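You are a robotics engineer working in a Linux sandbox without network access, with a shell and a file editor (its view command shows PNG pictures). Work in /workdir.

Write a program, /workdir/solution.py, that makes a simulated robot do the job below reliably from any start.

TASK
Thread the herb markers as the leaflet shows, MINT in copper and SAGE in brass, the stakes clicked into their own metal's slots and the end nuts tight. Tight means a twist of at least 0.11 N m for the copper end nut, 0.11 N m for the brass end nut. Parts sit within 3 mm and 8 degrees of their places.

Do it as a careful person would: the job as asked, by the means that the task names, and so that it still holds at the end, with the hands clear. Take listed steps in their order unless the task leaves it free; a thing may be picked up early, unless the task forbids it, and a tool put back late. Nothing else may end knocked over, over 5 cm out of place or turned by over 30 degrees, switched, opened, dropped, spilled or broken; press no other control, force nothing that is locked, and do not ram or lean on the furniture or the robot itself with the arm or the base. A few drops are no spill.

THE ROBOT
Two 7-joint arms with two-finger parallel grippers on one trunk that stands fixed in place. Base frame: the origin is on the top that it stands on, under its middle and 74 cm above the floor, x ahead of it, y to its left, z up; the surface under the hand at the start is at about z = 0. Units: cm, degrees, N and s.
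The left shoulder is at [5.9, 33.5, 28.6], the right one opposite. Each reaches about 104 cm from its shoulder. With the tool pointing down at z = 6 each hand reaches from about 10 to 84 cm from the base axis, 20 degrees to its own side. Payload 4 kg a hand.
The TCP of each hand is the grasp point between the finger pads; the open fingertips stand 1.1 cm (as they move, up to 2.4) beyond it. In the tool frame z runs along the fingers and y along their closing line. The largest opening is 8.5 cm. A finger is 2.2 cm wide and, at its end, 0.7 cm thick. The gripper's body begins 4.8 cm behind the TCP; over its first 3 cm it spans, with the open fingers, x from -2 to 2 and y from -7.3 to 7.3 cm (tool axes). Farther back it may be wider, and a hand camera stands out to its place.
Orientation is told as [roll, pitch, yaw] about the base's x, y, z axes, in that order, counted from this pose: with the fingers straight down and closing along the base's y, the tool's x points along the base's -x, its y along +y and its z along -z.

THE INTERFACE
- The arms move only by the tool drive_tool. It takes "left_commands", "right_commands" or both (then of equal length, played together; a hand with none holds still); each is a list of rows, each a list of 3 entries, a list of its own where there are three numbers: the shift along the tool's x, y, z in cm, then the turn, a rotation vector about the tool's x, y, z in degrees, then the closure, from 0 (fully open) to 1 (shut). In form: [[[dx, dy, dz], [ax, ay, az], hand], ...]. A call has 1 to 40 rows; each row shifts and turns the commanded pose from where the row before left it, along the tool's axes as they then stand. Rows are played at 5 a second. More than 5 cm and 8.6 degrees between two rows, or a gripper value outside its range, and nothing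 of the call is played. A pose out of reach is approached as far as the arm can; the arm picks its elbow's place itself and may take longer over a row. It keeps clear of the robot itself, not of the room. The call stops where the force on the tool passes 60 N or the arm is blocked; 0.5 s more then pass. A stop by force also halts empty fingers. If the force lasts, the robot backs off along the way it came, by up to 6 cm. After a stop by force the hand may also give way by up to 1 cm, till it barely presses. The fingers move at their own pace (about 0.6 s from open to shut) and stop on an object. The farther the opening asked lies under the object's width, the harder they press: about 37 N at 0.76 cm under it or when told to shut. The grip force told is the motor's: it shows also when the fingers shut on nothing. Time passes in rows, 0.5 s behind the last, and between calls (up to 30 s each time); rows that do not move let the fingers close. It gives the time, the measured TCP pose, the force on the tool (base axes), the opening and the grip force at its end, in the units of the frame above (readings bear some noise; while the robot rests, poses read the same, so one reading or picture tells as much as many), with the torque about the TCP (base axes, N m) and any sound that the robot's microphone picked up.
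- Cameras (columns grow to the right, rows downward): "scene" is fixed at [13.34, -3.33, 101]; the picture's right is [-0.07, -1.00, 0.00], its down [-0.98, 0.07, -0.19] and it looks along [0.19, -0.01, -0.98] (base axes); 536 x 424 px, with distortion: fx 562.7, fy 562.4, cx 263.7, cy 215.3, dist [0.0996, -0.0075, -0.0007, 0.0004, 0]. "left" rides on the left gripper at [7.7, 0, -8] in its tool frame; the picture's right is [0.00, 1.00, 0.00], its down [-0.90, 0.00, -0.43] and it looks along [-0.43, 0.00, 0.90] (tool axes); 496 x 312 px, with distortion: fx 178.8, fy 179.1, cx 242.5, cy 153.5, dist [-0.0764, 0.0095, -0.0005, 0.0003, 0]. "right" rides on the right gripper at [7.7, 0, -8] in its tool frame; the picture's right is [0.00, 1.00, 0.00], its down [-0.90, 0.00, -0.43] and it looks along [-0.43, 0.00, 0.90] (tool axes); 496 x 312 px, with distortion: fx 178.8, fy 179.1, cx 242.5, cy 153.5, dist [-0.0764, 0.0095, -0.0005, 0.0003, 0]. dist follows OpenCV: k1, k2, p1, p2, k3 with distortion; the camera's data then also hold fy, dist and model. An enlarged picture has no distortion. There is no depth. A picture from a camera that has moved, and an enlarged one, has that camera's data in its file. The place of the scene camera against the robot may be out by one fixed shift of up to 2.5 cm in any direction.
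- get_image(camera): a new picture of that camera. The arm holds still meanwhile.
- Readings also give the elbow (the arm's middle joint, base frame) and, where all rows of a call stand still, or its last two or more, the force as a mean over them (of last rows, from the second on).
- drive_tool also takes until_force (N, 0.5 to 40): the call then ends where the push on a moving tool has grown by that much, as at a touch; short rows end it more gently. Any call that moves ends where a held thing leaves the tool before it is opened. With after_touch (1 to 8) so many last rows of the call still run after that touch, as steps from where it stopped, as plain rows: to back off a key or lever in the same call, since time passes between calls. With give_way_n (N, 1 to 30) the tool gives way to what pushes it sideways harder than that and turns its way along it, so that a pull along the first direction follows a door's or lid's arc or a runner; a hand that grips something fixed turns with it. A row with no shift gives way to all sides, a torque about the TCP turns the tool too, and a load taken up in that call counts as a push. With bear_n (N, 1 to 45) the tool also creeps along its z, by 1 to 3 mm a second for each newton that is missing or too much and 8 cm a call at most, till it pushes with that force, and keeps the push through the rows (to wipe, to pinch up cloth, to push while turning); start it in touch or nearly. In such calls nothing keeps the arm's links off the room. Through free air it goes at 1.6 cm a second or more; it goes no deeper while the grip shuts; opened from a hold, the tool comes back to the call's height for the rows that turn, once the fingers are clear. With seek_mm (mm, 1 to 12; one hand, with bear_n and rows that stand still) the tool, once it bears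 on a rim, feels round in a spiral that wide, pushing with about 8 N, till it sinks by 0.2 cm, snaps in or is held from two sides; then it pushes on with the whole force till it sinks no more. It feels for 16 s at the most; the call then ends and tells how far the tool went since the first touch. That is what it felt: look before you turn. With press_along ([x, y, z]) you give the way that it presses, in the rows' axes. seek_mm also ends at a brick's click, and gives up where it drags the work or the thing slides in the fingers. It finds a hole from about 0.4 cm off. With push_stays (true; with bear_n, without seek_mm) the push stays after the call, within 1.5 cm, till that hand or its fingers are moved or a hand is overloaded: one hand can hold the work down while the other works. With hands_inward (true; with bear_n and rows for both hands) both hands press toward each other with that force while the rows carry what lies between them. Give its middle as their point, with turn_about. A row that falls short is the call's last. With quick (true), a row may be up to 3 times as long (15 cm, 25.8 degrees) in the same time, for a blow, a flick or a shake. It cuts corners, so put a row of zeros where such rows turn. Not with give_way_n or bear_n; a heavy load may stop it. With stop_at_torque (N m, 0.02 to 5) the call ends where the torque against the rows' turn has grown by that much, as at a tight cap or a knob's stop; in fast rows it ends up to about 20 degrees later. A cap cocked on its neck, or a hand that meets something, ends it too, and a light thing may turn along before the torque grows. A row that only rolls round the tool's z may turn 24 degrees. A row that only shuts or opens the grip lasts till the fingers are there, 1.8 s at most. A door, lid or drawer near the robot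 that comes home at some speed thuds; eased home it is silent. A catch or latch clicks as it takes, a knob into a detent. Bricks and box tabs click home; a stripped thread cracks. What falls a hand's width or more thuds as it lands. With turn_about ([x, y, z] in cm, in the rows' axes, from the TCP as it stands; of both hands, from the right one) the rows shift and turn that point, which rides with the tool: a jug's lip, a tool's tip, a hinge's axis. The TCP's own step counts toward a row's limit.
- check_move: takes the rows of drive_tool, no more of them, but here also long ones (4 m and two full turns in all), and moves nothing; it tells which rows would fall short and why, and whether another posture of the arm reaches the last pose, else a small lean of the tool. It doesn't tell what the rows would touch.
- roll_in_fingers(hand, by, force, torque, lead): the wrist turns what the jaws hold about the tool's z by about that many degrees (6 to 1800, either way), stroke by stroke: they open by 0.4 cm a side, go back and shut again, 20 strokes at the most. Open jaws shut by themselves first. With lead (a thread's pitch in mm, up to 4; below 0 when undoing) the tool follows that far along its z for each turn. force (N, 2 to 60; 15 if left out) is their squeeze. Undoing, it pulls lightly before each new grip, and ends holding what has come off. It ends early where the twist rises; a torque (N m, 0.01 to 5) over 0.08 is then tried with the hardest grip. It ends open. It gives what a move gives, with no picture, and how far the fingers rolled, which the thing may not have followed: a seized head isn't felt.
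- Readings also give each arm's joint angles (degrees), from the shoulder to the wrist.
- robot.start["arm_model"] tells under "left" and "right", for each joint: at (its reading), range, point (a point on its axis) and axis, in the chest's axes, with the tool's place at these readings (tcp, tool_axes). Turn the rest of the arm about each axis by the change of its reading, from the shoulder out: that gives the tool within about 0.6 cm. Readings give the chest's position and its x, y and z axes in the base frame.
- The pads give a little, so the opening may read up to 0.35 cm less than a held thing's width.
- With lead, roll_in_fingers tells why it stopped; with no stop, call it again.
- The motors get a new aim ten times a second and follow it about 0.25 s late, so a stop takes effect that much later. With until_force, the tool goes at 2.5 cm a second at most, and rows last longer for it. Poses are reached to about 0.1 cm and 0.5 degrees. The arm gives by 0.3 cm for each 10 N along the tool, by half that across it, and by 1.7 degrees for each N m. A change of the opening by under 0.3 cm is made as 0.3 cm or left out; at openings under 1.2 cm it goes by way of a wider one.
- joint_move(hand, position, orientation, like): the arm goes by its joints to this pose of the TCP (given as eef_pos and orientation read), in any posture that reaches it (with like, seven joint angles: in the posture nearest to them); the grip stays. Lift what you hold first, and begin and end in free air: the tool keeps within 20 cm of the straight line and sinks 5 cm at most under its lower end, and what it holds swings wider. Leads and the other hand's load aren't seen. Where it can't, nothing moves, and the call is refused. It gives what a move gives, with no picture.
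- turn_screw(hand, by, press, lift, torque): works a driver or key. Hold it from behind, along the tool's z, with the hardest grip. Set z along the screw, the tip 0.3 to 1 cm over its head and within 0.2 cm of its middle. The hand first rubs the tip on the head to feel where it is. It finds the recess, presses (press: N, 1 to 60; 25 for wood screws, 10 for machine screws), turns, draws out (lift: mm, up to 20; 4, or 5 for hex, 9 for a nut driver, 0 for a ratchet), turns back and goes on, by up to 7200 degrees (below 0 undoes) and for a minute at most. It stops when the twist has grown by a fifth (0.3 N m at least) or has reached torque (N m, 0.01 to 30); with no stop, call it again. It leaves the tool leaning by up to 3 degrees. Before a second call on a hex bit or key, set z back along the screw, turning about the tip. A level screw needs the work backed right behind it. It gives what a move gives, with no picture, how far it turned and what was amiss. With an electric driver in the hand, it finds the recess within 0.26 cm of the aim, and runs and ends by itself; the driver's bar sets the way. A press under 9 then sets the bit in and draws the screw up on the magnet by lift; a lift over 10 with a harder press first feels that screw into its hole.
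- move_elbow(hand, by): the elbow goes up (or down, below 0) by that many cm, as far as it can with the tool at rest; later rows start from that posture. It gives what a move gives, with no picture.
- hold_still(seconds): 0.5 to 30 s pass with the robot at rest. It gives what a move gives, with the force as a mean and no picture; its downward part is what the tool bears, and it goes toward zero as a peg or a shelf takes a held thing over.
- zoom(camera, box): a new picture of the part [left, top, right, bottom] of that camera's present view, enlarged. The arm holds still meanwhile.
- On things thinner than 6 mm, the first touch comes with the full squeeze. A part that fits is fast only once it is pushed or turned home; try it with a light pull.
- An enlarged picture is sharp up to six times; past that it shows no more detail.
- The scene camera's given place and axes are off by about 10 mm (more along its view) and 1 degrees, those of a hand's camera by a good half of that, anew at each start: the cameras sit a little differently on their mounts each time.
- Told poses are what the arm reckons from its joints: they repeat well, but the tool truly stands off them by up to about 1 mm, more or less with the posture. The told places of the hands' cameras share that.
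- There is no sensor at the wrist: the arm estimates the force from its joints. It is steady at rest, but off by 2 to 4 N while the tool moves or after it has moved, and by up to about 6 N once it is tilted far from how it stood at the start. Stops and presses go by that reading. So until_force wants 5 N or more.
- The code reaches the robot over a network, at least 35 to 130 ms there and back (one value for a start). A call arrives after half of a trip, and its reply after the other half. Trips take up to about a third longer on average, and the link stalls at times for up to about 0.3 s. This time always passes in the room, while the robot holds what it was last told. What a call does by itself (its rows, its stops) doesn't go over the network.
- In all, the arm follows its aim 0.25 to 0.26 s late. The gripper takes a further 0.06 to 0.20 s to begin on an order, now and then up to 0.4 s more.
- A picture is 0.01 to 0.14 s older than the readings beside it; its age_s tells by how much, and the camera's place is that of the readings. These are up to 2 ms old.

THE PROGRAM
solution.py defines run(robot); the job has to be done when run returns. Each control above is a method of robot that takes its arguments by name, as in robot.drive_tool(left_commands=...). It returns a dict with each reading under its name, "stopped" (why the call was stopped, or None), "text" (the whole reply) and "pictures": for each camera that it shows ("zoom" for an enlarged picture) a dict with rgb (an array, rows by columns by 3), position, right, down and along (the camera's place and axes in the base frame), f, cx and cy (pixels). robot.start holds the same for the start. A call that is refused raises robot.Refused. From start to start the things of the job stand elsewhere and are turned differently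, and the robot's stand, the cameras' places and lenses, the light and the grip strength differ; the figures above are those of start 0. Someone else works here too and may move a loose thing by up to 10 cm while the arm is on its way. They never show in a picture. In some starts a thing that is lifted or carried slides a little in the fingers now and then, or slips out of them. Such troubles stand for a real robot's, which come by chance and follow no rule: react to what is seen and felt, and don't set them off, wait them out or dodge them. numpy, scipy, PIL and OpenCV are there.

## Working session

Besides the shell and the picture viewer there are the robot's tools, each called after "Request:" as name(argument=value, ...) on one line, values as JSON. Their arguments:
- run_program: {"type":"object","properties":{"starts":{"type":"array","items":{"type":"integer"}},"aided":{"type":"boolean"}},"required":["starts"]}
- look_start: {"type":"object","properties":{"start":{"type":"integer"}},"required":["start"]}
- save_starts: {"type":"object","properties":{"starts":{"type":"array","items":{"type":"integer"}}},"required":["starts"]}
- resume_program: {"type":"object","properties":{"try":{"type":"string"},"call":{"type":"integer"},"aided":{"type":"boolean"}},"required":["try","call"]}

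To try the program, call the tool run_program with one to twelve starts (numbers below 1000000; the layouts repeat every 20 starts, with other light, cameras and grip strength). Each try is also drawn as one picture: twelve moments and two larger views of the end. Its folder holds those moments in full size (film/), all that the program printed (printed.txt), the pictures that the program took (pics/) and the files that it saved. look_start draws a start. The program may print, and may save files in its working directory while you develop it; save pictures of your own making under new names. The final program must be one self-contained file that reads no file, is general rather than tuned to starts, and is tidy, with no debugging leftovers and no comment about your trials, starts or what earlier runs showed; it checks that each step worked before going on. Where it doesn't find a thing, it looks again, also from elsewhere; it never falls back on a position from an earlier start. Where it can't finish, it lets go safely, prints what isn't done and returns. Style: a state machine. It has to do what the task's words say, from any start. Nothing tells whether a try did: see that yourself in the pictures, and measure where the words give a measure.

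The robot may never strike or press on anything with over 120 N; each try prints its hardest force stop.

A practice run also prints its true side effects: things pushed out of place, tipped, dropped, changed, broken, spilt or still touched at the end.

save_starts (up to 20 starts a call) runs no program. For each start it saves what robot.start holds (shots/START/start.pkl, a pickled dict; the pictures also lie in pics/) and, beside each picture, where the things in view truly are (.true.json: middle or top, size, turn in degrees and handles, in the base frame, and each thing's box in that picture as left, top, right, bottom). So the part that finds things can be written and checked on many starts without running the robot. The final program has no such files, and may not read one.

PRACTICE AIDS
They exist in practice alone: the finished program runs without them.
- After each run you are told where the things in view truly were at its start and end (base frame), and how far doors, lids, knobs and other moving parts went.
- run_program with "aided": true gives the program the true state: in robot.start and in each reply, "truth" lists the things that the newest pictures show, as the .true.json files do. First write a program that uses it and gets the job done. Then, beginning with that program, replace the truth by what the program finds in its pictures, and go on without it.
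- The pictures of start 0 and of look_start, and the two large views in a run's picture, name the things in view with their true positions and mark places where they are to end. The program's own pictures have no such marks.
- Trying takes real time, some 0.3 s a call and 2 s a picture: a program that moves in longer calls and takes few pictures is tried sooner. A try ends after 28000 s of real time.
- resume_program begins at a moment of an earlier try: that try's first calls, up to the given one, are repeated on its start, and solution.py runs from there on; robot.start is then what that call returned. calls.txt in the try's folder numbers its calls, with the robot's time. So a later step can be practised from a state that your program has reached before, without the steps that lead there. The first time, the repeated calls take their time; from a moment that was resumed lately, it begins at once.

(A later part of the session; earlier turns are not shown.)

```bash
cd /workdir && cat dev/g_shapes.py dev/h_calib.py dev/i_survey.py dev/j_parts.py
```

```text
# ---------------------------------------------------------------- the things of the kit

WORDS = {"copper": "MINT", "brass": "SAGE"}
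JIG_TOP, SLOT_OFFSET = 7.4, 4.5
BLADE, COLLAR, ROD_TIP = 6.2, 1.2, 10.4


def jig_shape():
    """The top of the jig; x runs along the slots."""
    edges = [rectangle(7.985, 3.18, step=0.53)]
    for side, half in itertools.product((1, -1), ((1.977, 1.576), (0.77, 0.2))):
        edges.append(rectangle(*half, middle=(side * SLOT_OFFSET, 0), step=0.23))
    return Shape(edges)


def stake_shape():
    """From the collar's underside, z runs up the rod and x across the blade."""
    width, thick = 0.69, 0.11
    out, end = turn(Y, np.linspace(90, 270, 11)) @ Z, (width - BLADE) * Z
    edges = [ring(0.89, COLLAR - 0.12, (1, 0), (0.7, 0.7)), ring(0.78, COLLAR, (0, 1))]
    for face in (Y, -Y):
        edges += [crease(width * side + thick * face - 0.1 * Z, width * side + thick * face + end, face, side, 0.37)
                  for side in (X, -X)]
        edges.append(np.hstack([end + thick * face + width * out, np.cross(Y, out), np.tile(face, (len(out), 1)), out]))
    collar, arc = [(0.6, 0), (0.78, 0), (0.86, 0.03), (0.89, 0.13), (0.89, 0.45)], np.radians([0, 25, 50, 75, 89])
    skins = [lathe(collar + [(0.89, 0.75), (0.89, COLLAR - 0.12)]),
             lathe([(0.24, z) for z in np.linspace(COLLAR + 0.5, ROD_TIP - 0.5, 18)]),
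             lathe(np.column_stack([0.25 * np.cos(arc), ROD_TIP - 0.25 + 0.25 * np.sin(arc)]), 8),
             np.array([np.hstack([end + y * Y + width * out, out]) for y in np.linspace(-0.07, 0.07, 8)])]
    return Shape(edges, skins, [Block.between((-0.6, -0.6, 0.08), (0.6, 0.6, 1.0))])


def cube_shape(holes):
    edges = [ring(0.31, side * 0.9, (0, side), count=12) for side in holes]
    for a, b in itertools.combinations(np.vstack([np.eye(3), -np.eye(3)]), 2):
        if a @ b == 0:
            along = 0.8 * np.cross(a, b)
            edges.append(crease(0.88 * (a + b) - along, 0.88 * (a + b) + along, a, b, 0.22))
    return Shape(edges)


def glass_shape():
    heights = np.linspace(-1, 1, 7)
    edges = [edge for side in (1, -1) for edge in (ring(0.715, side * 0.62, (0, side), (0.87, 0.5 * side), 24),
                                                   ring(0.3, side * 0.62, (0, side), count=14))]
    return Shape(edges, [lathe(np.column_stack([0.925 - 0.16 * heights ** 2, 0.62 * heights]))])


def nut_shape():
    arc = np.radians(np.linspace(20, 88, 7))
    skins = [lathe([(0.83, z) for z in np.linspace(-0.89, 0.25, 7)]),
             lathe(np.column_stack([0.8 * np.cos(arc), 0.24 + 0.67 * np.sin(arc)]))]
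    return Shape([ring(0.83, -0.89, (0, -1), (1, 0), 24), ring(0.83, 0.25, (1, 0), (0.6, 0.8), 24)], skins,
                 [Block.between((-0.55, -0.55, -0.8), (0.55, 0.55, 0.55))])


JIG, STAKE, GLASS, NUT = jig_shape(), stake_shape(), glass_shape(), nut_shape()
CUBE, PLAIN_CUBE = cube_shape((1, -1)), cube_shape(())


# ---------------------------------------------------------------- calibrating a camera on the jig

JIG_CORNERS = grid((-8, 8), (-3.2, 3.2), [0.0])
JIG_MATCH = 0.6


def settle_eye(views, jig):
    """Finds where a hand's camera truly sits from views of the jig; gives the jig's pose, or None if they disagree."""
    seen = []
    for view in views:
        yaws = heading(jig[:3, 0]) + np.arange(-3, 3.1, 1.5)
        seeds = [search_plane(JIG, [view], jig[:2, 3] - 11, jig[:2, 3] + 11, height, turn(Z, yaws), 0.12)[0]
                 for height in JIG_TOP + np.linspace(-1.4, 1.4, 5)]
        frame, share = best_fit(JIG, seeds, [view], (1, 1, 1, 2, 2, 3), (0.3, 0.2, 0.1, 0.05))
        if share > 0.72:
            seen.append((view.told, inverse(view.frame) @ frame))

    def moved(state):
        return jig @ pose(turn(Z, state[8]), (*state[6:8], 0))

    def misses(state):
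        offs = np.array([inverse(moved(state)) @ told @ nudge(state[:6]) @ local for told, local in seen])
        turns = Rotation.from_matrix(offs[:, :3, :3]).as_rotvec(degrees=True) - (*state[9:], 0)
        return np.concatenate([offs[:, :3, 3].ravel() / 0.06, turns.ravel() / 0.3, state[9:] / 0.3])

    if len(seen) < 4:
        return None
    found = optimize.least_squares(misses, np.zeros(11), loss="soft_l1", f_scale=2.0)
    if np.sqrt(np.mean(found.fun ** 2)) > 1.6:
        return None
    views[0].eye.error = nudge(found.x[:6])
    return moved(found.x)


def yellowness(colours):
    """Where a metal's colours lie between red (0) and yellow (1)."""
    red, green, blue = colours[colours.max(axis=1) <= max(250, np.percentile(colours.max(axis=1), 20))].T
    return float(np.median((green - blue) / np.maximum(red - blue, 5)))


def copper_first(jig, views):
    """The jig's frame with x toward the copper plate."""
    plate = grid(SLOT_OFFSET + np.linspace(-1.6, 1.6, 6), (-1.3, -1.1, 1.1, 1.3), [0.0])
    return min((jig, jig @ pose(turn(Z, 180))),
               key=lambda frame: yellowness(np.vstack([view.colours(carry(frame, plate)) for view in views])))


# ---------------------------------------------------------------- surveying the table

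LOW, HIGH = np.array([4.0, -62.0]), np.array([62.0, 56.0])
BOARD_TOP, RIM = 0.8, 0.55
BOARD_HALVES = {"left": (9.0, 11.0), "right": (11.0, 10.0)}


def find_level(shape, views, low, high, height, yaws):
    """The level pose of a flat outline that fits best in any of the views, and how well it fits."""
    found = []
    for view in views:
        guess = search_plane(shape, [view], low, high, height, turn(Z, yaws), 0.17)[0]
        frame, share = fit(shape, guess, [view], (1, 1, 0.4, 0.01, 0.01, 3), (0.3, 0.2, 0.2))
        found.append((pose(frame[:3, :3], (*frame[:2, 3], height)),
                      share * view.shows(carry(frame, shape.edges[:, :3])).mean()))
    return max(found, key=lambda pair: pair[1])


def find_board(side, views):
    half_x, half_y = BOARD_HALVES[side]
    shape = Shape([rectangle(half_x - inset, half_y - inset, step=0.8) for inset in (0, RIM)])
    low, high = ((5, -5), (60, 55)) if side == "left" else ((5, -55), (60, 5))
    return find_level(shape, views, low, high, BOARD_TOP, np.arange(-12, 12.1, 1))


def find_leaflet(views):
    """The leaflet's frame: the middle of its foot, with z up its sloping face. It is whiter than what borders it."""
    foot, up = np.linspace(-20.3, 20.3, 16), np.linspace(1, 9, 6)
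    inside = np.vstack([grid([0], foot, [0.5]), grid([0], (-20.6, 20.6), up)])
    outside = np.vstack([grid([-0.35], foot, [-0.6]), grid([0], (-21.7, 21.7), up)])
    places = grid(np.arange(25, 66, 0.5), np.arange(-25, 25.1, 0.75), [0.0])
    best = (-np.inf, None)
    whiteness = [np.dstack([np.log(v.smooth.min(axis=2) + 8), 1.5 * np.log((v.smooth[..., 2] + 8) / (v.smooth[..., 0] + 8))])
                 for v in views]
    for yaw in np.arange(-8, 8.1, 2):
        rotation = turn(Z, yaw) @ turn(Y, 30)
        inner, outer = (places[:, None] + points @ rotation.T for points in (inside, outside))
        scores = sum((np.clip((view.colours(inner, white) - view.colours(outer, white)).min(axis=-1), -0.1, 0.25)
                      * view.shows(inner)).mean(axis=1) for view, white in zip(views, whiteness)) / len(views)
        best = max(best, (scores.max(), pose(rotation, places[scores.argmax()])), key=lambda pair: pair[0])
    return best[::-1]


def chroma(rgb):
    return (rgb + 4) / (rgb + 4).sum(axis=-1, keepdims=True)


class Heaps:
    """Crumpled cloths: large patches unlike the table in colour, taken to rise from their edges."""

    CELL, SLOPE, TOP = 0.5, 1.2, 11.0

    def __init__(self, views, known):
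        votes = 0
        self.corner = HIGH + 12
        for view in views:
            above = from_above(view, LOW - 12, self.corner, 0.0, self.CELL)
            free = above.seen & ~np.any([block.hides(view.place, above.plane) for block in known], axis=0)
            colour = chroma(above.rgb)
            odd = np.linalg.norm(colour - np.median(colour[free], axis=0), axis=-1) > 0.13
            votes = votes + free * np.where(odd, 1.0, -1.0)
        cloth = ndimage.binary_opening(ndimage.binary_closing(votes > 0, iterations=1), np.ones((7, 7)))
        cloth = ndimage.distance_transform_edt(ndimage.distance_transform_edt(~cloth) <= 4) > 4
        cloth[0, 0] = True
        self.outside = self.CELL * (ndimage.distance_transform_edt(~cloth) - ndimage.distance_transform_edt(cloth))

    def distance(self, points):
        cells = np.clip(np.round((self.corner - points[..., :2]) / self.CELL), 0, np.array(self.outside.shape) - 1)
        outside = self.outside[tuple(np.moveaxis(cells.astype(int), -1, 0))]
        return np.maximum((self.SLOPE * outside + points[..., 2] - 1.5) / np.hypot(self.SLOPE, 1), points[..., 2] - self.TOP)


def spots_in(view, low, high, height, cell=0.15):
    """Places and colours of bead-sized patches that stand out from what lies round them."""
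    above = from_above(view, low, high, height, cell)
    light = np.log(cv2.GaussianBlur(above.rgb, (0, 0), 0.1 / cell) + 10)
    mean = light.mean(axis=2, keepdims=True)
    features = np.concatenate([2.0 * (light - mean), 0.8 * mean], axis=2)
    inner, reach = cv2.GaussianBlur(features, (0, 0), 0.25 / cell), int(2.1 / cell)
    wide = np.pad(inner, ((reach, reach), (reach, reach), (0, 0)), mode="edge")
    rows, columns = inner.shape[:2]
    offsets = np.round(reach * (1 + turn(Z, np.arange(0, 360, 7.5)) @ X)[:, :2]).astype(int)
    unlike = np.min([((inner - wide[v:v + rows, u:u + columns]) ** 2).sum(axis=2) for u, v in offsets], axis=0)
    contrast = cv2.GaussianBlur(np.sqrt(unlike), (0, 0), 0.5 / cell)
    contrast *= ndimage.binary_erosion(above.seen, iterations=int(1 / cell))
    peaks = (contrast == ndimage.maximum_filter(contrast, int(2.4 / cell))) & (contrast > 0.1)
    disc = grid(*[np.arange(-4, 5)] * 2)
    disc = disc[np.abs(np.hypot(*disc.T) - 3.5) < 1] * 0.15 / cell
    return [(above.plane[v, u], np.median(sample(above.rgb, (disc + (u, v))[None])[0], axis=0)) for v, u in np.argwhere(peaks)]


# ---------------------------------------------------------------- telling the small parts apart

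def oval(half_x, half_y, first, last):
    angles = np.radians(np.linspace(first, last, 15))
    return [*zip(half_x * np.cos(angles), half_y * np.sin(angles))]


STROKES = {
    "M": [[(-.45, -.45), (-.42, .45), (0, -.45), (.42, .45), (.45, -.45)]],
    "I": [[(0, -.45), (0, .45)]],
    "N": [[(-.35, -.45), (-.34, .45), (.34, -.45), (.35, .45)]],
    "T": [[(-.37, .44), (.37, .44)], [(0, .44), (0, -.45)]],
    "S": [[(.31, .3), (.2, .43), (0, .46), (-.21, .41), (-.3, .25), (-.21, .1), (.25, -.04), (.35, -.22), (.26, -.4),
           (0, -.46), (-.24, -.41), (-.35, -.28)]],
    "A": [[(-.41, -.45), (0, .47), (.41, -.45)], [(-.27, -.17), (.27, -.17)]],
    "G": [oval(.41, .45, 40, 320) + [(.42, -.28), (.42, -.05), (.1, -.05)]],
    "E": [[(.33, .44), (-.32, .44), (-.32, -.44), (.36, -.44)], [(-.32, 0), (.3, 0)]],
    "O": [oval(.42, .45, 0, 360)],
    "R": [[(-.38, -.45), (-.38, .44), (.1, .44), (.28, .37), (.33, .2), (.27, .04), (.1, -.04), (-.38, -.04)],
          [(.08, -.04), (.36, -.45)]],
    "hole": [oval(.2, .2, 0, 360), [(-.1, 0), (.1, 0)]],
}
DARK_MARKS = ("I", "N", "A", "O", "hole")
FACE_STEPS = np.linspace(-0.77, 0.77, 18)
FACES = [(X, Z), (Y, Z), (-X, Z), (-Y, Z), (Z, X), (-Z, X)]
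FACE_POINTS = np.array([0.9 * out + grid(-FACE_STEPS, FACE_STEPS) @ [up, np.cross(up, out)] for out, up in FACES])
UPENDINGS = [swing(Z, out).round() for out, _ in FACES]


def pattern(mark, blur):
    """A face's brightness at its sample points, with a mean of nought."""
    canvas = np.zeros((201, 201), np.uint8)
    cv2.polylines(canvas, [np.int32(np.round(100 + np.array(line) * (100, -100))) for line in STROKES[mark]], False, 255, 19)
    ink = sample(cv2.GaussianBlur(np.float32(canvas), (0, 0), 100 * blur), 100 + 100 * grid(FACE_STEPS, FACE_STEPS)[:, ::-1])
    return unit(ink - ink.mean()) * (-1 if mark in DARK_MARKS else 1)


PATTERNS = {mark: pattern(mark, 0.06) for mark in STROKES}
OUTSIDE_HOLE = np.interp(np.linalg.norm(grid(FACE_STEPS, FACE_STEPS), axis=1), (0.3, 0.45), (0.4, 1))


def faces_seen(frame, views):
    """Each view with a face of the cube that it shows, and that face's share of all that is shown."""
    rows = []
    for view, (k, (out, _)) in itertools.product(views, enumerate(FACES)):
        facing = unit(carry(inverse(frame), view.place) - 0.9 * out) @ out
        if facing > 0.17 and view.shows(carry(frame, FACE_POINTS[k, ::5])).mean() > 0.8:
            rows.append((view, k, np.sqrt(facing)))
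    return [(view, k, weight / sum(row[2] for row in rows)) for view, k, weight in rows]


def face_misses(frames, faces, letter):
    """For each pose of a lettered cube, what its marks leave unexplained in the colours of its faces."""
    rows = []
    for view, k, weight in faces:
        colours = view.colours(FACE_POINTS[k] @ frames[:, :3, :3].transpose(0, 2, 1) + frames[:, None, :3, 3])
        colours = colours - colours.mean(axis=1, keepdims=True)
        colours /= np.sqrt((colours ** 2).sum(axis=(1, 2), keepdims=True) + 500)
        mark = PATTERNS[letter if k < 4 else "hole"]
        ink = unit(np.maximum(mark @ colours, 0) + 1e-6)
        heed = np.sqrt(weight / 2) * (1 if k < 4 else OUTSIDE_HOLE[:, None])
        rows.append((heed * (colours - mark[:, None] * ink[:, None])).reshape(len(frames), -1))
    return np.hstack(rows) if rows else np.ones((len(frames), 1))


def align_cube(frame, views, letter, moves, rounds):
    """Moves a cube by the given small moves till its marks lie on the pictures'; gives its pose and match."""
    faces = faces_seen(frame, views)

    def moved(amounts):
        steps, frames = amounts @ moves, np.tile(frame, (len(amounts), 1, 1))
        frames[:, :3, :3] = Rotation.from_rotvec(steps[:, 3:], degrees=True).as_matrix() @ frame[:3, :3]
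        frames[:, :3, 3] += steps[:, :3]
        return frames

    for _ in range(rounds):
        misses = face_misses(moved(np.vstack([np.zeros(len(moves)), np.eye(len(moves)), -np.eye(len(moves))])), faces, letter)
        slopes = np.subtract(*np.split(misses[1:], 2)) / 2
        step = np.linalg.solve(slopes @ slopes.T + 2e-4 * np.eye(len(moves)), -slopes @ misses[0])
        frames = moved(np.outer((0, 0.5, 1, 2, 4), step))
        matches = 1 - (face_misses(frames, faces, letter) ** 2).sum(axis=1)
        frame = frames[matches.argmax()]
        if matches.max() - matches[0] < 3e-4:
            break
    return frame, float(matches.max())


def read_cube(views, seeds, letters, moves):
    """The letter, pose and match of the cube that fits best, starting from poses of its bare outline."""
    found = [(letter, seed @ pose(upending), 0) for seed in seeds for upending in UPENDINGS for letter in letters]
    for keep, rounds in ((len(found), 2), (8, 4), (3, 10)):
        found = sorted(((letter, *align_cube(frame, views, letter, moves, rounds)) for letter, frame, _ in found[:keep]),
                       key=lambda row: -row[2] - 0.01 * row[1][2, 2])
    return found[0]


def tint_of(rgb):
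    """A colour as a point whose angle is its hue and whose distance from nought is its strength."""
    red, green, blue = np.log(np.asarray(rgb) + 6)
    return np.array([red - (green + blue) / 2, 0.866 * (green - blue)])


def tint_at(views, point):
    discs = [shrunk(view, point, 0.7, 0.07).rgb for view in views]
    band = np.abs(np.hypot(*(np.indices(discs[0].shape[:2]) - len(discs[0]) // 2)) - 7.5) < 2
    return tint_of(np.median(np.vstack([disc[band] for disc in discs]), axis=0))


class Kind:
    """A sort of small part. Its frame lies in its middle, with z up its hole."""

    def __init__(self, name, shape, hue, strength, letter=None):
        self.name, self.shape, self.hue, self.strength, self.letter = name, shape, hue, strength, letter
        self.half, self.radius, self.hold = {CUBE: (0.9, 0.9, 0.2), GLASS: (0.6, 0.92, 0.3), NUT: (0.9, 0.84, 0.6)}[shape]
        self.reversible = shape is GLASS or letter in ("I", "N", "O")

    def unlike(self, tint):
        along, across = turn(Z, -self.hue)[:2, :2] @ tint - (self.strength, 0)
        return float(np.hypot(along / (0.08 + 0.22 * self.strength), across / (0.07 + 0.05 * self.strength)))

    def depth(self, up):
        """How far the part reaches below its middle, with the way up given in its own axes."""
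        up = np.abs(up)
        if self.letter:
            return self.half * up.sum(axis=-1)
        return self.half * up[..., 2] + self.radius * np.hypot(up[..., 0], up[..., 1])

    def righted(self, frame, up):
        """The frame, turned over if the part looks the same both ways and its z then comes nearer to up."""
        return frame @ pose(turn(X, 180)) if self.reversible and frame[:3, 2] @ up < 0 else frame


CUBES = {letter: Kind(f"{letter} bead", CUBE, hue, strength, letter) for letter, hue, strength in (
    ("M", 0, 0.73), ("A", 35, 0.93), ("I", 54, 1.0), ("G", 131, 0.53), ("T", 179, 0.84), ("E", 217, 0.75),
    ("S", 271, 0.54), ("N", 323, 0.34), ("O", 0, 0.0), ("R", 217, 0.1))}
GLASS_BEAD = Kind("glass bead", GLASS, 127, 0.26)
NUTS = {"copper": Kind("copper end nut", NUT, 25, 0.7), "brass": Kind("brass end nut", NUT, 50, 0.83)}
KINDS = [*CUBES.values(), GLASS_BEAD, *NUTS.values()]


def tiltings(tilts, step):
    """Rotations that tip z by each of the angles in all directions, about a step apart."""
    return [turn(turn(Z, side) @ X, tilt) for tilt in tilts
            for side in np.linspace(0, 360, max(int(360 * np.sin(np.radians(tilt)) / step), 1), endpoint=False)]


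LEVEL_CUBES = list(turn(Z, np.arange(0, 90, 4.5)))
TIPPED_CUBES = [tip @ spin for tip in tiltings((22, 33, 44), 11) for spin in turn(Z, np.arange(0, 90, 10.0))]
LYING_ROUNDS, TIPPED_ROUNDS = tiltings([90], 10), tiltings((25, 35, 45, 60), 10)
FREE_MOVES = np.diag([0.03, 0.03, 0.05, 2, 2, 2])
LEVEL_MOVES = FREE_MOVES[[0, 1, 2, 5]]
CUBE_MATCH, ROUND_MATCH = 0.78, 0.42


def recognise(views, point, tint, floors):
    """The kind and pose of the part near a point and whether it lies level, or None if there is no such thing.

    Floors are the heights of what it may lie on; where there are several, it may lean from one on to another.
    """
    kinds = sorted(KINDS, key=lambda kind: kind.unlike(tint))[:3]
    small = [shrunk(view, point, 3.0, 0.04) for view in views]

    def seeds(shape, rotations, rise, level, most):
        return [seed for floor in (floors if level else floors[:1]) for seed in search_plane(
            shape, views, point[:2] - 2.8, point[:2] + 2.8, floor + rise, rotations, 0.06, most, 0.2)]

    def cube(level):
        starts = seeds(PLAIN_CUBE, LEVEL_CUBES, 0.85, True, 3) if level else seeds(PLAIN_CUBE, TIPPED_CUBES, 1.2, False, 6)
        letter, frame, match = read_cube(small, starts, [kind.letter for kind in kinds if kind.letter],
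                                         LEVEL_MOVES if level else FREE_MOVES)
        return match - CUBE_MATCH - 0.03 * (not level), CUBES[letter], frame, level

    def round_part(level):
        kind, lean = next(kind for kind in kinds if not kind.letter), 0.01 if level else 8
        starts = (seeds(kind.shape, [np.eye(3)], kind.half, True, 2) + seeds(kind.shape, LYING_ROUNDS, kind.radius, True, 2)
                  if level else seeds(kind.shape, TIPPED_ROUNDS, kind.half + 0.35, False, 4))
        frame, match = best_fit(kind.shape, starts, views, (0.3, 0.3, 0.15, lean, lean, 8), (0.1, 0.07, 0.05, 0.04), np.eye(3))
        kind = min((other for other in KINDS if other.shape is kind.shape),
                   key=lambda other: other.unlike(tint_at(views, frame[:3, 3])))
        return match - ROUND_MATCH - 0.1 * (not level), kind, frame, level

    for reader in [cube] + [round_part] * any(not kind.letter for kind in kinds):
        found = reader(True)
        if len(floors) > 1 or found[0] < 0.05:
            found = max(found, reader(False), key=lambda row: row[0])
        if found[0] > 0 and found[1].unlike(tint_at(views, found[2][:3, 3])) < 3.5:
            return found[1:]
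    return None


def follow(kind, frame, view):
    """The part's pose, if the view shows it close to a pose and at the same height."""
    shifts, turns = np.arange(-0.5, 0.51, 0.05), np.arange(-6, 7, 3) if kind.letter else [0]
    found = search_steps(kind.shape, [frame], view, grid(shifts, shifts, [0], [0], [0], turns), pose(place=frame[:3, 3]))
    found, share = fit(kind.shape, found, [view], (0.1, 0.1, 0.02, 0.01, 0.01, 3), (0.08, 0.05, 0.04), np.eye(3))
    return found if share > 0.35 and kind.unlike(tint_at([view], found[:3, 3])) < 6 else None


def in_fingers(kind, frame, view, leeway):
    """The pose of a held part. Unless it seems to have shifted by over the leeway, it is taken not to have slid."""
    axes = view.tool[:3, :3]
    steady, steady_share = fit(kind.shape, frame, [view], (0.2, 0.04, 0.01, 0.01, 0.01, 0.01), (0.15, 0.1, 0.06, 0.04, 0.03), axes)
    steps = grid(np.arange(-0.96, 1, 0.04), [0], np.arange(-0.9, 1, 0.1), [0], np.arange(-30, 33, 5), [0])
    seed = search_steps(kind.shape, [frame], view, steps, pose(axes, frame[:3, 3]), 2.6, 0.03)
    sight = unit(seed[:3, 3] - view.place)
    slid, share = best_fit(kind.shape, [shifted(seed, far * sight) for far in (-0.6, -0.3, 0, 0.3, 0.6)], [view],
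                           (0.2, 0.04, 0.2, 0.5, 3, 0.5), (0.06, 0.04, 0.03), axes)
    if max(share, steady_share) < 0.35:
        return None
    still = np.linalg.norm((steady - frame)[:3, 3]) < leeway
    alike = np.linalg.norm(np.cross((slid - steady)[:3, 3], sight)) < 0.08 and turn_between(slid, steady) < 8
    return steady if (still and alike) or steady_share > share - (0.1 if still else -0.02) else slid


# ---------------------------------------------------------------- the stakes

LYING, ON_RAILS = np.column_stack([Y, Z, X]), 2.8
STAKE_SKIN = np.vstack([grid((-0.3, 0.3), [0], np.linspace(-5.5, -0.6, 12)), grid((-0.5, 0.5), [0], (0.3, 0.6, 0.9)),
                        grid([0], [0], np.linspace(2, 9, 12))])
STAKE_ENDS = np.outer((-BLADE, ROD_TIP), Z)


def metal_of(frame, views):
    return "copper" if yellowness(np.vstack([view.colours(carry(frame, STAKE_SKIN)) for view in views])) < 0.5 else "brass"


def lying_stakes(views, low, high, height, yaws, cm_per_pixel, most):
    """Likely poses of stakes at a height. On the rails their blades lie flat; lower down they may have rolled."""
    spins = (0,) if height == ON_RAILS else (0, 60, 120)
    return [seed for spin in spins for seed in search_plane(
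        STAKE, views, low, high, height, turn(Z, yaws) @ LYING @ turn(Z, spin), cm_per_pixel, most, 2.5)]


def stakes_in(view, low, high, wanted, heights):
    """The poses of the stakes that lie in a view, by their metals."""
    stakes = {}
    for height in heights:
        if not set(wanted) <= set(stakes):
            found = [fit(STAKE, seed, [view], (0.5, 0.5, 0.5, 0.01, 0.01, 3), (0.3, 0.2, 0.2), np.eye(3))
                     for seed in lying_stakes([view], low, high, height, np.arange(0, 360, 3), 0.17, 5)]
            for frame, share in sorted(found, key=lambda pair: -pair[1]):
                if share * view.shows(carry(frame, STAKE_SKIN)).mean() > 0.7:
                    stakes.setdefault(metal_of(frame, [view]), frame)
    return {metal: frame for metal, frame in stakes.items() if metal in wanted}


def locate_stake(metal, guess, views):
    """The exact pose of a lying stake from close views, or None."""
    yaws, middle = heading(guess[:3, 2]) + np.arange(-6, 6.1, 1.5), guess[:2, 3]
    found = [fit(STAKE, seed, views, (0.5, 1, 0.5, 6, 3, 15), (0.3, 0.2, 0.1, 0.05)) for height in (ON_RAILS, 1.7, 0.9)
             for seed in lying_stakes(views, middle - 11, middle + 11, height, yaws, 0.1, 2)]
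    found = [(frame, share) for frame, share in found if share > 0.45 and metal_of(frame, views) == metal]
    return max(found, key=lambda pair: pair[1])[0] if found else None


def offered_stake(frame, giver_view, taker_view):
    """The pose of a stake that is held by its collar, as both hands' cameras see it, or None."""
    collar, axes = carry(frame, Z * COLLAR / 2), giver_view.tool[:3, :3]
    shifts = np.arange(-0.8, 0.81, 0.1)
    steps = grid(shifts, [0], shifts, [0], np.arange(-20, 20.1, 0.5), [0])
    seed = search_steps(STAKE, [frame], taker_view, steps, pose(axes, collar), 8.0, 0.06)
    found, share = best_fit(STAKE, [frame, seed], [giver_view, taker_view], (0.3, 0.3, 0.3, 4, 4, 4), (0.2, 0.1, 0.06, 0.04),
                            about=collar)
    return found if share > 0.35 else None


def hanging_stake(frame, view):
    """The pose of a stake that is held by its rod, or None. It may have slid along the rod and swung between the pads."""
    steps = grid([0], [0], np.arange(-0.6, 1.6, 0.1), [0], np.arange(-15, 15.1, 0.25), [0])
    pads = view.tool @ pose(place=0.5 * Z)
    seed = search_steps(STAKE, [frame], view, steps, pads, 4.5)
    found, share = best_fit(STAKE, [frame, seed], [view], (0.001, 0.02, 0.1, 0.5, 3, 8), (0.06, 0.04, 0.03, 0.02),
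                            pads[:3, :3], pads[:3, 3])
    return found if share > 0.35 else None


def on_axis(kind, frame, view):
    """The pose of a part on its rod, or of a stake (no kind) in its slot, if the view shows it at or just above a pose."""
    shape, turns = (kind.shape, np.arange(-45, 45, 3) if kind.letter else [0]) if kind else (STAKE, [0])
    shifts = (-0.05, 0, 0.05)
    seed = search_steps(shape, [frame], view, grid(shifts, shifts, np.arange(-0.1, 0.8, 0.1), [0], [0], turns), frame)
    found, share = best_fit(shape, [seed, frame], [view], (0.03, 0.03, 0.1, 0.5, 0.5, 3), (0.08, 0.05, 0.04))
    coloured = kind is None or kind.unlike(tint_at([view], found[:3, 3])) < 6
    return found if share > 0.35 and coloured else None
```

```bash
cd /workdir && cat dev/k_bench.py dev/l_plan.py
```

```text
# ---------------------------------------------------------------- what is known of the bench

WORKSPACE = [TABLE, Block.between((-50, 55, 0), (100, 90, 150))]
UNKNOWN = Block.between((10, -70, 0), (70, 70, 20))


class Spot:
    """Something bead-sized. Its kind and pose are known once it has been looked at closely."""

    def __init__(self, place, tint):
        self.place, self.tint = place, tint
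        self.kind = self.frame = None
        self.looks, self.grasps = [], []

    def block(self):
        if self.kind is None:
            return Block(pose(place=self.place), (0, 0, 0), 1.35)
        if self.kind.letter:
            return Block(self.frame, (0.8, 0.8, 0.8), 0.25)
        return Block(self.frame, (0, 0, self.kind.half - 0.5), self.kind.radius + 0.15)


class Bench:
    """The things on the table; it tells the rig what is in the way of its arms and cameras."""

    def __init__(self, rig):
        self.rig, self.jig, self.leaflet, self.back_wall, self.cloths = rig, None, [], [], []
        self.boards, self.stakes, self.stacks, self.spots = {}, {}, {}, []
        rig.things = {"workspace": WORKSPACE, "unknown": [UNKNOWN]}

    def seat(self, metal):
        return self.jig @ pose(place=(SLOT_OFFSET if metal == "copper" else -SLOT_OFFSET, 0, 0))

    def stack_height(self, metal):
        return COLLAR + sum(2 * kind.half for kind in self.stacks[metal])

    def board_blocks(self, spare=0.0):
        return [Block.between((-x - spare, -y - spare, -5), (x + spare, y + spare, 0), self.boards[side])
                for side, (x, y) in BOARD_HALVES.items()]

    def publish(self):
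        rails = [Block.between((x - 0.7, -1.3, 0), (x + 0.7, 8.7, 1.9), self.boards["right"]) for x in (4.5, -5.0)]
        jig = [Block.between((-8.15, -3.35, -JIG_TOP), (8.15, 3.35, 0), self.jig),
               Block.between((-9, -4.7, -JIG_TOP), (9, 4.7, 0.6 - JIG_TOP), self.jig)]
        things = {"workspace": WORKSPACE + self.back_wall, "boards": self.board_blocks(0.25), "rails": rails,
                  "jig": jig, "leaflet": self.leaflet, "cloths": self.cloths, **{spot: [spot.block()] for spot in self.spots}}
        for metal, frame in self.stakes.items():
            things[metal] = [Block.between((-0.7, -0.1, -BLADE), (0.7, 0.1, 0), frame, 0.2),
                             Block.between((0, 0, 0), (0, 0, ROD_TIP), frame, 0.45), Block(frame @ pose(place=Z * 0.6), (0, 0, 0), 1.2)]
        for metal in self.stacks:
            things[metal] = [Block.between((0, 0, 0), (0, 0, ROD_TIP - 0.2), self.seat(metal), 0.3),
                             Block.between((-1, -1, 0), (1, 1, self.stack_height(metal)), self.seat(metal))]
        self.rig.things = things
        self.rig.screens = [Block.between((-7.9, -3.1, -JIG_TOP), (7.9, 3.1, -0.15), self.jig), *self.leaflet,
                            *(block for metal in self.stacks for block in things[metal])]

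    def edge_distance(self, points):
        """How far points lie outside the nearer board, seen from above."""
        flat = np.asarray(points) * (1, 1, 0) - 2.5 * Z
        return np.min([block.distance(flat) for block in self.board_blocks()], axis=0)

    def floors(self, point):
        """The heights of what a part at this place may lie on."""
        if point[2] > JIG_TOP:
            return [JIG_TOP]
        outside = self.edge_distance(point)
        return [0.0] if outside > 1.7 else [BOARD_TOP] if outside < -0.6 else [0.0, BOARD_TOP]

    # --- taking in pictures

    def find_fixtures(self, overviews, wide_views):
        jig, share = find_level(JIG, overviews, (8, -35), (60, 35), JIG_TOP, np.arange(0, 180, 3))
        if share < 0.65:
            raise Setback("the jig is not to be seen")
        self.jig = copper_first(jig, overviews)
        if not self.find_surroundings(overviews, wide_views):
            raise Setback("a board or the leaflet is not to be seen")

    def find_surroundings(self, overviews, wide_views):
        """Finds the boards, the leaflet and the cloths; tells whether they were to be seen."""
        boards = {side: find_board(side, overviews) for side in HANDS}
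        leaflet, contrast = find_leaflet(wide_views)
        if min(share for _, share in boards.values()) < 0.6 or contrast < 0.08:
            return False
        self.boards = {side: frame for side, (frame, _) in boards.items()}
        self.leaflet = [Block.between((0, -21, 0), (20, 21, 30.6), leaflet, 0.5)]
        self.back_wall = [Block.between((leaflet[0, 3] + 18, -150, 0), (150, 150, 150))]
        self.publish()
        self.cloths = [Heaps(overviews + wide_views, self.rig.screens + self.board_blocks())]
        self.publish()
        return True

    def track_jig(self, view):
        """Follows the jig in a new picture; gives how far a corner of it has moved."""
        jig, share = fit(JIG, self.jig, [view], (0.3, 0.3, 0.001, 0.001, 0.001, 1), (0.25, 0.12, 0.06, 0.04))
        if share < JIG_MATCH:
            jig, share = find_level(JIG, [view], self.jig[:2, 3] - 22, self.jig[:2, 3] + 22, JIG_TOP, np.arange(0, 180, 3))
            if share < 0.5:
                return None
            jig = copper_first(jig, [view])
        moved = np.linalg.norm(carry(jig, JIG_CORNERS) - carry(self.jig, JIG_CORNERS), axis=1).max()
        self.jig = jig
        self.publish()
        return moved

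    def track_boards(self, view):
        for side, (x, y) in BOARD_HALVES.items():
            if view.shows(carry(self.boards[side], grid((-x, 0, x), (-y, 0, y), [0]))).mean() > 0.7:
                frame, share = find_board(side, [view])
                if share > 0.7:
                    self.boards[side] = frame

    def take_in(self, view, middle, stake_heights):
        """Brings the loose things up to date from an overview round a place."""
        low, high = np.maximum(middle[:2] - 32, LOW), np.minimum(middle[:2] + 32, HIGH)
        missing = [metal for metal in WORDS if metal not in self.stacks]
        if missing:
            self.stakes = {metal: frame for metal, frame in self.stakes.items()
                           if not view.shows(carry(frame, STAKE_SKIN)).all()}
            self.stakes.update(stakes_in(view, low, high, missing, stake_heights))
            self.publish()
        solid = self.rig.blocks(but=("workspace", "boards", *self.spots))
        fresh = []
        for place, colour in spots_in(view, low, high, 1.6):
            floor = max(self.floors(place))
            place = place + (view.place - place) * (floor + 1.2 - place[2]) / (view.place[2] - place[2]) - 0.3 * Z
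            if min(block.distance(place + 0.6 * Z) for block in solid) > 0.45:
                fresh.append(Spot(place, tint_of(colour)))
        for place, colour in spots_in(view, self.jig[:2, 3] - 12, self.jig[:2, 3] + 12, JIG_TOP + 0.9):
            x, y, _ = np.abs(carry(inverse(self.jig), place))
            if x < 7.5 and y < 2.8 and np.hypot(x - SLOT_OFFSET, y) > 1.7:
                fresh.append(Spot(place, tint_of(colour)))
        kept = []
        for spot in self.spots:
            twins = [new for new in fresh if np.linalg.norm(new.place - spot.place) < 1.3]
            if twins:
                fresh = [new for new in fresh if new not in twins]
                kept.append(spot if np.linalg.norm(twins[0].tint - spot.tint) < 0.4 else twins[0])
            elif not view.shows(spot.place + grid((-2, 0, 2), (-2, 0, 2), [0])).all():
                kept.append(spot)
        lying = [block for metal in self.stakes for block in self.rig.things[metal]]
        self.spots = [spot for spot in kept + fresh if all(block.distance(spot.place + Z) > 1.5 for block in lying)]
        self.publish()

    def likeliest(self, kind, patience):
        """The spot to try for a kind of part; with more patience, less likely ones are looked at, and more often."""
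        known = [spot for spot in self.spots if spot.kind is kind]
        if known:
            return min(known, key=lambda spot: len(spot.grasps))
        open_spots = [spot for spot in self.spots
                      if spot.kind is None and kind.unlike(spot.tint) + len(spot.looks) < 3 + patience]
        return min(open_spots, key=lambda spot: kind.unlike(spot.tint) + len(spot.looks), default=None)

    def identify(self, spot, views):
        floors = self.floors(spot.place)
        found = recognise(views, spot.place, spot.tint, floors)
        if found:
            spot.kind, frame, level = found
            depth = spot.kind.depth(frame[2, :3])
            if level:
                frame[2, 3] = min(floors, key=lambda floor: abs(floor + depth - frame[2, 3] - 0.1)) + depth
            spot.frame, spot.place = spot.kind.righted(frame, Z), frame[:3, 3]
            self.spots = [other for other in self.spots if other is spot or np.linalg.norm(other.place - spot.place) > 1.5]
            self.publish()

    def add(self, spot):
        self.spots.append(spot)
        self.publish()

    def remove(self, spot):
        self.spots = [other for other in self.spots if other is not spot]
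        self.publish()

    def free_places(self, near):
        """Places where a part can be put down and picked up again from straight above, with their costs."""
        places = grid(np.arange(14, 50, 2.0), np.arange(-42, 43, 2.0), [0.0])
        outside = self.edge_distance(places)
        places[outside < 0, 2] = BOARD_TOP
        room = np.min([block.distance(places + Z) for block in self.rig.blocks(but=("workspace", "boards"))], axis=0)
        from_jig = self.rig.things["jig"][0].distance(places + Z)
        from_arms = np.min([np.linalg.norm((places - arm.shoulder)[:, :2], axis=1) for arm in self.rig.arms.values()], axis=0)
        costs = np.linalg.norm((places - near)[:, :2], axis=1) / 25 + np.maximum(5 - room, 0) / 2 + np.maximum(9 - from_jig, 0) / 3
        costs += np.maximum(3.5 - np.abs(outside), 0) / 2
        costs[(room < 2.6) | (np.abs(outside) < 2.2) | (from_arms < 28)] = np.inf
        chosen = []
        while len(chosen) < 8 and np.isfinite(costs.min()):
            chosen.append((costs.min(), places[costs.argmin()]))
            costs[np.linalg.norm(places - chosen[-1][1], axis=1) < 4.5] = np.inf
        return chosen


# ---------------------------------------------------------------- planning grasps

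Grasp = collections.namedtuple("Grasp", "cost tool hover posture opening width held")
LEANS = np.arange(-25.0, 61.0, 5.0)
LEANING_UPS = np.column_stack([np.sin(np.radians(LEANS)), 0 * LEANS, -np.cos(np.radians(LEANS))])
APPROACH, LIFT = 6.0, 7.0


def padded_hand(*gaps):
    """The hand at several openings, with room to spare round all but its pads."""
    balls = np.unique(np.vstack([hand_balls(gap) for gap in gaps]), axis=0)
    return balls + np.outer(balls[:, 3] > 0, (0, 0, 0, 0.5))


def readiness(kind, held, width):
    """How far a held part is tilted, as a share of what threading allows; infinite if the pads stand out below it."""
    held = kind.righted(held, -Z)
    tips = carry(inverse(held), grid((-PAD_HALF, PAD_HALF), (-width / 2, width / 2), [fingertip(width)]))
    if tips[:, 2].min() < 0.05 - kind.half:
        return np.inf
    return angle_between(held[:3, 2], -Z) / (8 if kind.shape is NUT else 18)


def landings(kind, held, width):
    """For each lean of the tool, the cost of putting a held part down like that, and the TCP's height for it."""
    ups = LEANING_UPS @ held[:3, :3]
    upright = np.abs(ups[:, 2]) if kind.reversible else ups[:, 2]
    lying = np.abs(ups[:, :2]).max(axis=1) if kind.letter else np.linalg.norm(ups[:, :2], axis=1)
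    tilts = np.degrees(np.arccos(np.clip([upright, lying], -1, 1)))
    costs = np.where(tilts <= 20, (tilts / 12) ** 2 + [[0], [8]], np.inf).min(axis=0)
    resting = kind.depth(ups) - LEANING_UPS @ held[:3, 3]
    pads = PAD_HALF * np.abs(LEANING_UPS[:, 0]) - fingertip(width) * LEANING_UPS[:, 2]
    drops = np.maximum(pads + 0.15 - resting, 0.03)
    return np.where(drops < 0.6, costs + (LEANS / 45) ** 2 + 2 * drops, np.inf), resting + drops


def stake_balls(held):
    return np.column_stack([carry(held, np.linspace(*STAKE_ENDS, 14)), np.full(14, 0.7)])


def stake_landings(held):
    lowest = (LEANING_UPS @ stake_balls(held)[:, :3].T).min(axis=1)
    return 6 * np.abs(LEANING_UPS @ held[:3, 2]), 1.0 - lowest


def prospect(kind, held, width):
    """What it will cost to get a part that is held like this on to its rod."""
    tilt = readiness(kind, held, width)
    return 3 * tilt if tilt < 0.7 else 4 + landings(kind, held, width)[0].min()


def pinches(kind, frame):
    """Closing lines for the fingers: each with the part's width, its axes once squeezed, and a cost."""
    axes = frame[:3, :3]
    if kind.letter:
        lines = [(sign * axis, 2 * kind.half) for axis in axes.T for sign in (1, -1)]
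    else:
        level = unit(np.cross(axes[:, 2], Z) + 1e-3 * np.cross(axes[:, 2], X))
        lines = [(line, 2 * kind.radius) for line in turn(axes[:, 2], np.arange(0, 360, 15)) @ level]
        lines += [(sign * axes[:, 2], 2 * kind.half) for sign in (1, -1)]
    for line, width in lines:
        slope = abs(angle_between(line, Z) - 90)
        for share in ((1, 0.5, 0) if kind.letter and slope > 10 else (1,)) if slope < 42 else ():
            levelled = unit(line * (1, 1, share))
            yield levelled, width, swing(line, levelled) @ axes, slope * (0.06 - 0.04 * share)


def plan_grasp(rig, hand, spot):
    """The grasp of a part that promises the least trouble, or None."""
    kind, options = spot.kind, []
    for line, width, axes, cost in pinches(kind, spot.frame):
        down = unit(line * line[2] - Z)
        for lean in np.arange(-30, 61, 5):
            rotation = np.column_stack([np.cross(line, down), line, down]) @ turn(Y, lean)
            held = pose(rotation.T @ axes, (0, 0, fingertip(width) - kind.hold))
            repeats = sum(turn_between(pose(rotation), tool) < 35 for tool in spot.grasps)
            own = cost + (lean / 50) ** 2 + 3 * repeats
            outlook = min(prospect(kind, shifted(held, x * X), width) for x in (-0.4, 0, 0.4))
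            options.append((own + outlook, own, rotation, axes, width))
    near = {name: [block for block in blocks if block.distance(spot.place) < (16 if isinstance(name, Spot) else 40)]
            for name, blocks in rig.things.items() if name is not spot}
    floors = near.pop("workspace") + near.pop("boards")
    things = [block for blocks in near.values() for block in blocks] + rig.robot_blocks(hand)
    best = Grasp(np.inf, *[None] * 6)
    for bound, own, rotation, axes, width in sorted(options, key=lambda option: option[0]):
        if bound >= best.cost:
            break
        tool = pose(rotation, spot.place - rotation[:, 2] * (fingertip(width) - kind.hold))
        posture, strain = rig.posture(hand, [tool @ pose(place=-APPROACH * Z), tool, shifted(tool, LIFT * Z)])
        if bound + strain >= best.cost:
            continue
        for spare in (1.6, 0.8):
            offsets = grid((0, 0.4, -0.4, 0.7, -0.7), kind.hold + np.array([0, 0.3, -0.2 if kind.hold > 0.25 else 0.6]))
            helds = [pose(rotation.T @ axes, (x, 0, fingertip(width) - depth)) for x, depth in offsets]
            tools = np.array([pose(axes, spot.place) @ inverse(held) for held in helds])
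            balls = np.concatenate([place_balls(tools, padded_hand(width + spare, width))] + [
                place_balls(tools @ pose(place=-back * Z), padded_hand(width + spare)) for back in (1.2, 3, APPROACH)], axis=1)
            over_floor, room = clearance(balls, floors), clearance(balls, things)
            costs = (own + strain + 0.8 * (spare < 1) + np.abs(offsets[:, 0]) + np.abs(offsets[:, 1] - kind.hold)
                     + 6 * np.maximum(0.28 - over_floor, 0) + 1.5 * np.maximum(1 - room, 0))
            for k in np.flatnonzero((over_floor > 0.1) & (room > 0.05)):
                cost = costs[k] + prospect(kind, helds[k], width)
                if cost < best.cost:
                    best = Grasp(cost, tools[k], tools[k] @ pose(place=-APPROACH * Z), posture, width + spare, width, helds[k])
    return best if best.tool is not None else None


def plan_set_down(rig, bench, hand, kind, held, width):
    """Tool poses above and at a free place for a part (as upright as can be) or a stake (as flat), and a posture."""
    costs, heights = landings(kind, held, width) if kind else stake_landings(held)
    hand_shape, options = padded_hand(width, width + 1.4), []
    floors, things = rig.things["workspace"] + rig.things["boards"], rig.blocks(but=("workspace", "boards"))
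    for k, (far, place) in itertools.product(np.argsort(costs)[:4], bench.free_places(rig.tool(hand)[:3, 3])):
        rotations = [downward(yaw, LEANS[k]) for yaw in range(0, 360, 30)]
        tools = [pose(rotation, place - (rotation @ held[:3, 3]) * (1, 1, 0) + heights[k] * Z) for rotation in rotations]
        rooms = clearance(place_balls(tools, np.vstack([hand_shape, rig.loads[hand]])), things + rig.robot_blocks(hand))
        for tool, over_floor, room in zip(tools, clearance(place_balls(tools, hand_shape), floors), rooms):
            if over_floor > 0.1 and room > 0.3:
                options.append((costs[k] + far + max(1.5 - room, 0), [shifted(tool, LIFT * Z), tool]))
    return rig.choose(hand, options)


def rod_grasps(held):
    """The poses, in a held stake's frame, from which the other hand can take its rod end on, closing across the blade."""
    holder = [block.moved(inverse(held)) for block in hand_blocks(3.5)]
    grasps = [pose(np.column_stack([-side * X, side * Y, -Z]), Z * (ROD_TIP + PALM + 0.6)) for side in (1, -1)]
    return [grasp for grasp in grasps if clearance(place_balls(grasp, hand_balls(2.5)), holder).min() > 0.3]


def plan_stake_grasp(rig, hand, metal, stake):
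    """Tool poses above and at the collar of a lying stake, and a posture."""
    options = []
    for side, lean in itertools.product((1, -1), (0, 10, -10, 18, -18, 30, -30)):
        line = side * unit(np.cross(Z, stake[:3, 2]))
        down = unit(np.cross(line, stake[:3, 2])) * side
        rotation = np.column_stack([np.cross(line, down), line, down]) @ turn(Y, lean)
        depth = 0.6 - PAD_HALF * abs(np.sin(np.radians(lean))) * 0.8
        tool = pose(rotation, carry(stake, Z * COLLAR / 2) - rotation[:, 2] * (fingertip(1.8) - depth))
        tools = [tool @ pose(place=-LIFT * Z), tool, shifted(tool, LIFT * Z)]
        room = clearance(place_balls(tools[:2], padded_hand(1.8, 3.2)), rig.blocks(but=(metal,)) + rig.robot_blocks(hand))
        if room.min() > 0.05 and all(rod_grasps(shifted(inverse(tool) @ stake, x * X)) for x in (-0.3, 0.3)):
            options.append((abs(lean) / 15 + 2 * (side < 0), tools))
    return rig.choose(hand, options)


def plan_hand_over(rig, giver, held):
    """The giver's pose and posture for offering a stake's rod, and the taker's grasp in the stake's frame."""
    taker, side, best = OTHER[giver], rig.arms[giver].side, (np.inf, None)
    spins = np.array([0, 180]) - heading(held[1, :3])
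    for z, x, y, yaw, tilt, spin, grasp in itertools.product(
            (23, 28, 33), (27, 33, 39), (6, 14, 22), (0, 25, -25), (35, 50), spins, rod_grasps(held)):
        stake = pose(turn(Z, yaw) @ turn(X, side * tilt) @ turn(Z, spin), (x, side * y, z))
        giving, taking = stake @ inverse(held), [stake @ grasp @ pose(place=-9 * Z), stake @ grasp]
        if giving[2, 2] > 0 or best[0] < 1 + z / 50:
            continue
        room = min(clearance(place_balls(giving, np.vstack([hand_balls(3.5), stake_balls(held)])), rig.blocks()).min(),
                   clearance(place_balls(taking, hand_balls(2.5)), rig.blocks()).min())
        if room > 2.5:
            posture, strain = rig.posture(giver, [giving, giving @ pose(place=-APPROACH * Z)])
            if strain + z / 50 < best[0]:
                cost = strain + rig.posture(taker, taking)[1] + z / 50
                best = min(best, (cost, (giving, posture, grasp)), key=lambda pair: pair[0])
    if best[1] is None:
        raise Setback("there is no place to hand the stake over")
    return best[1]
```

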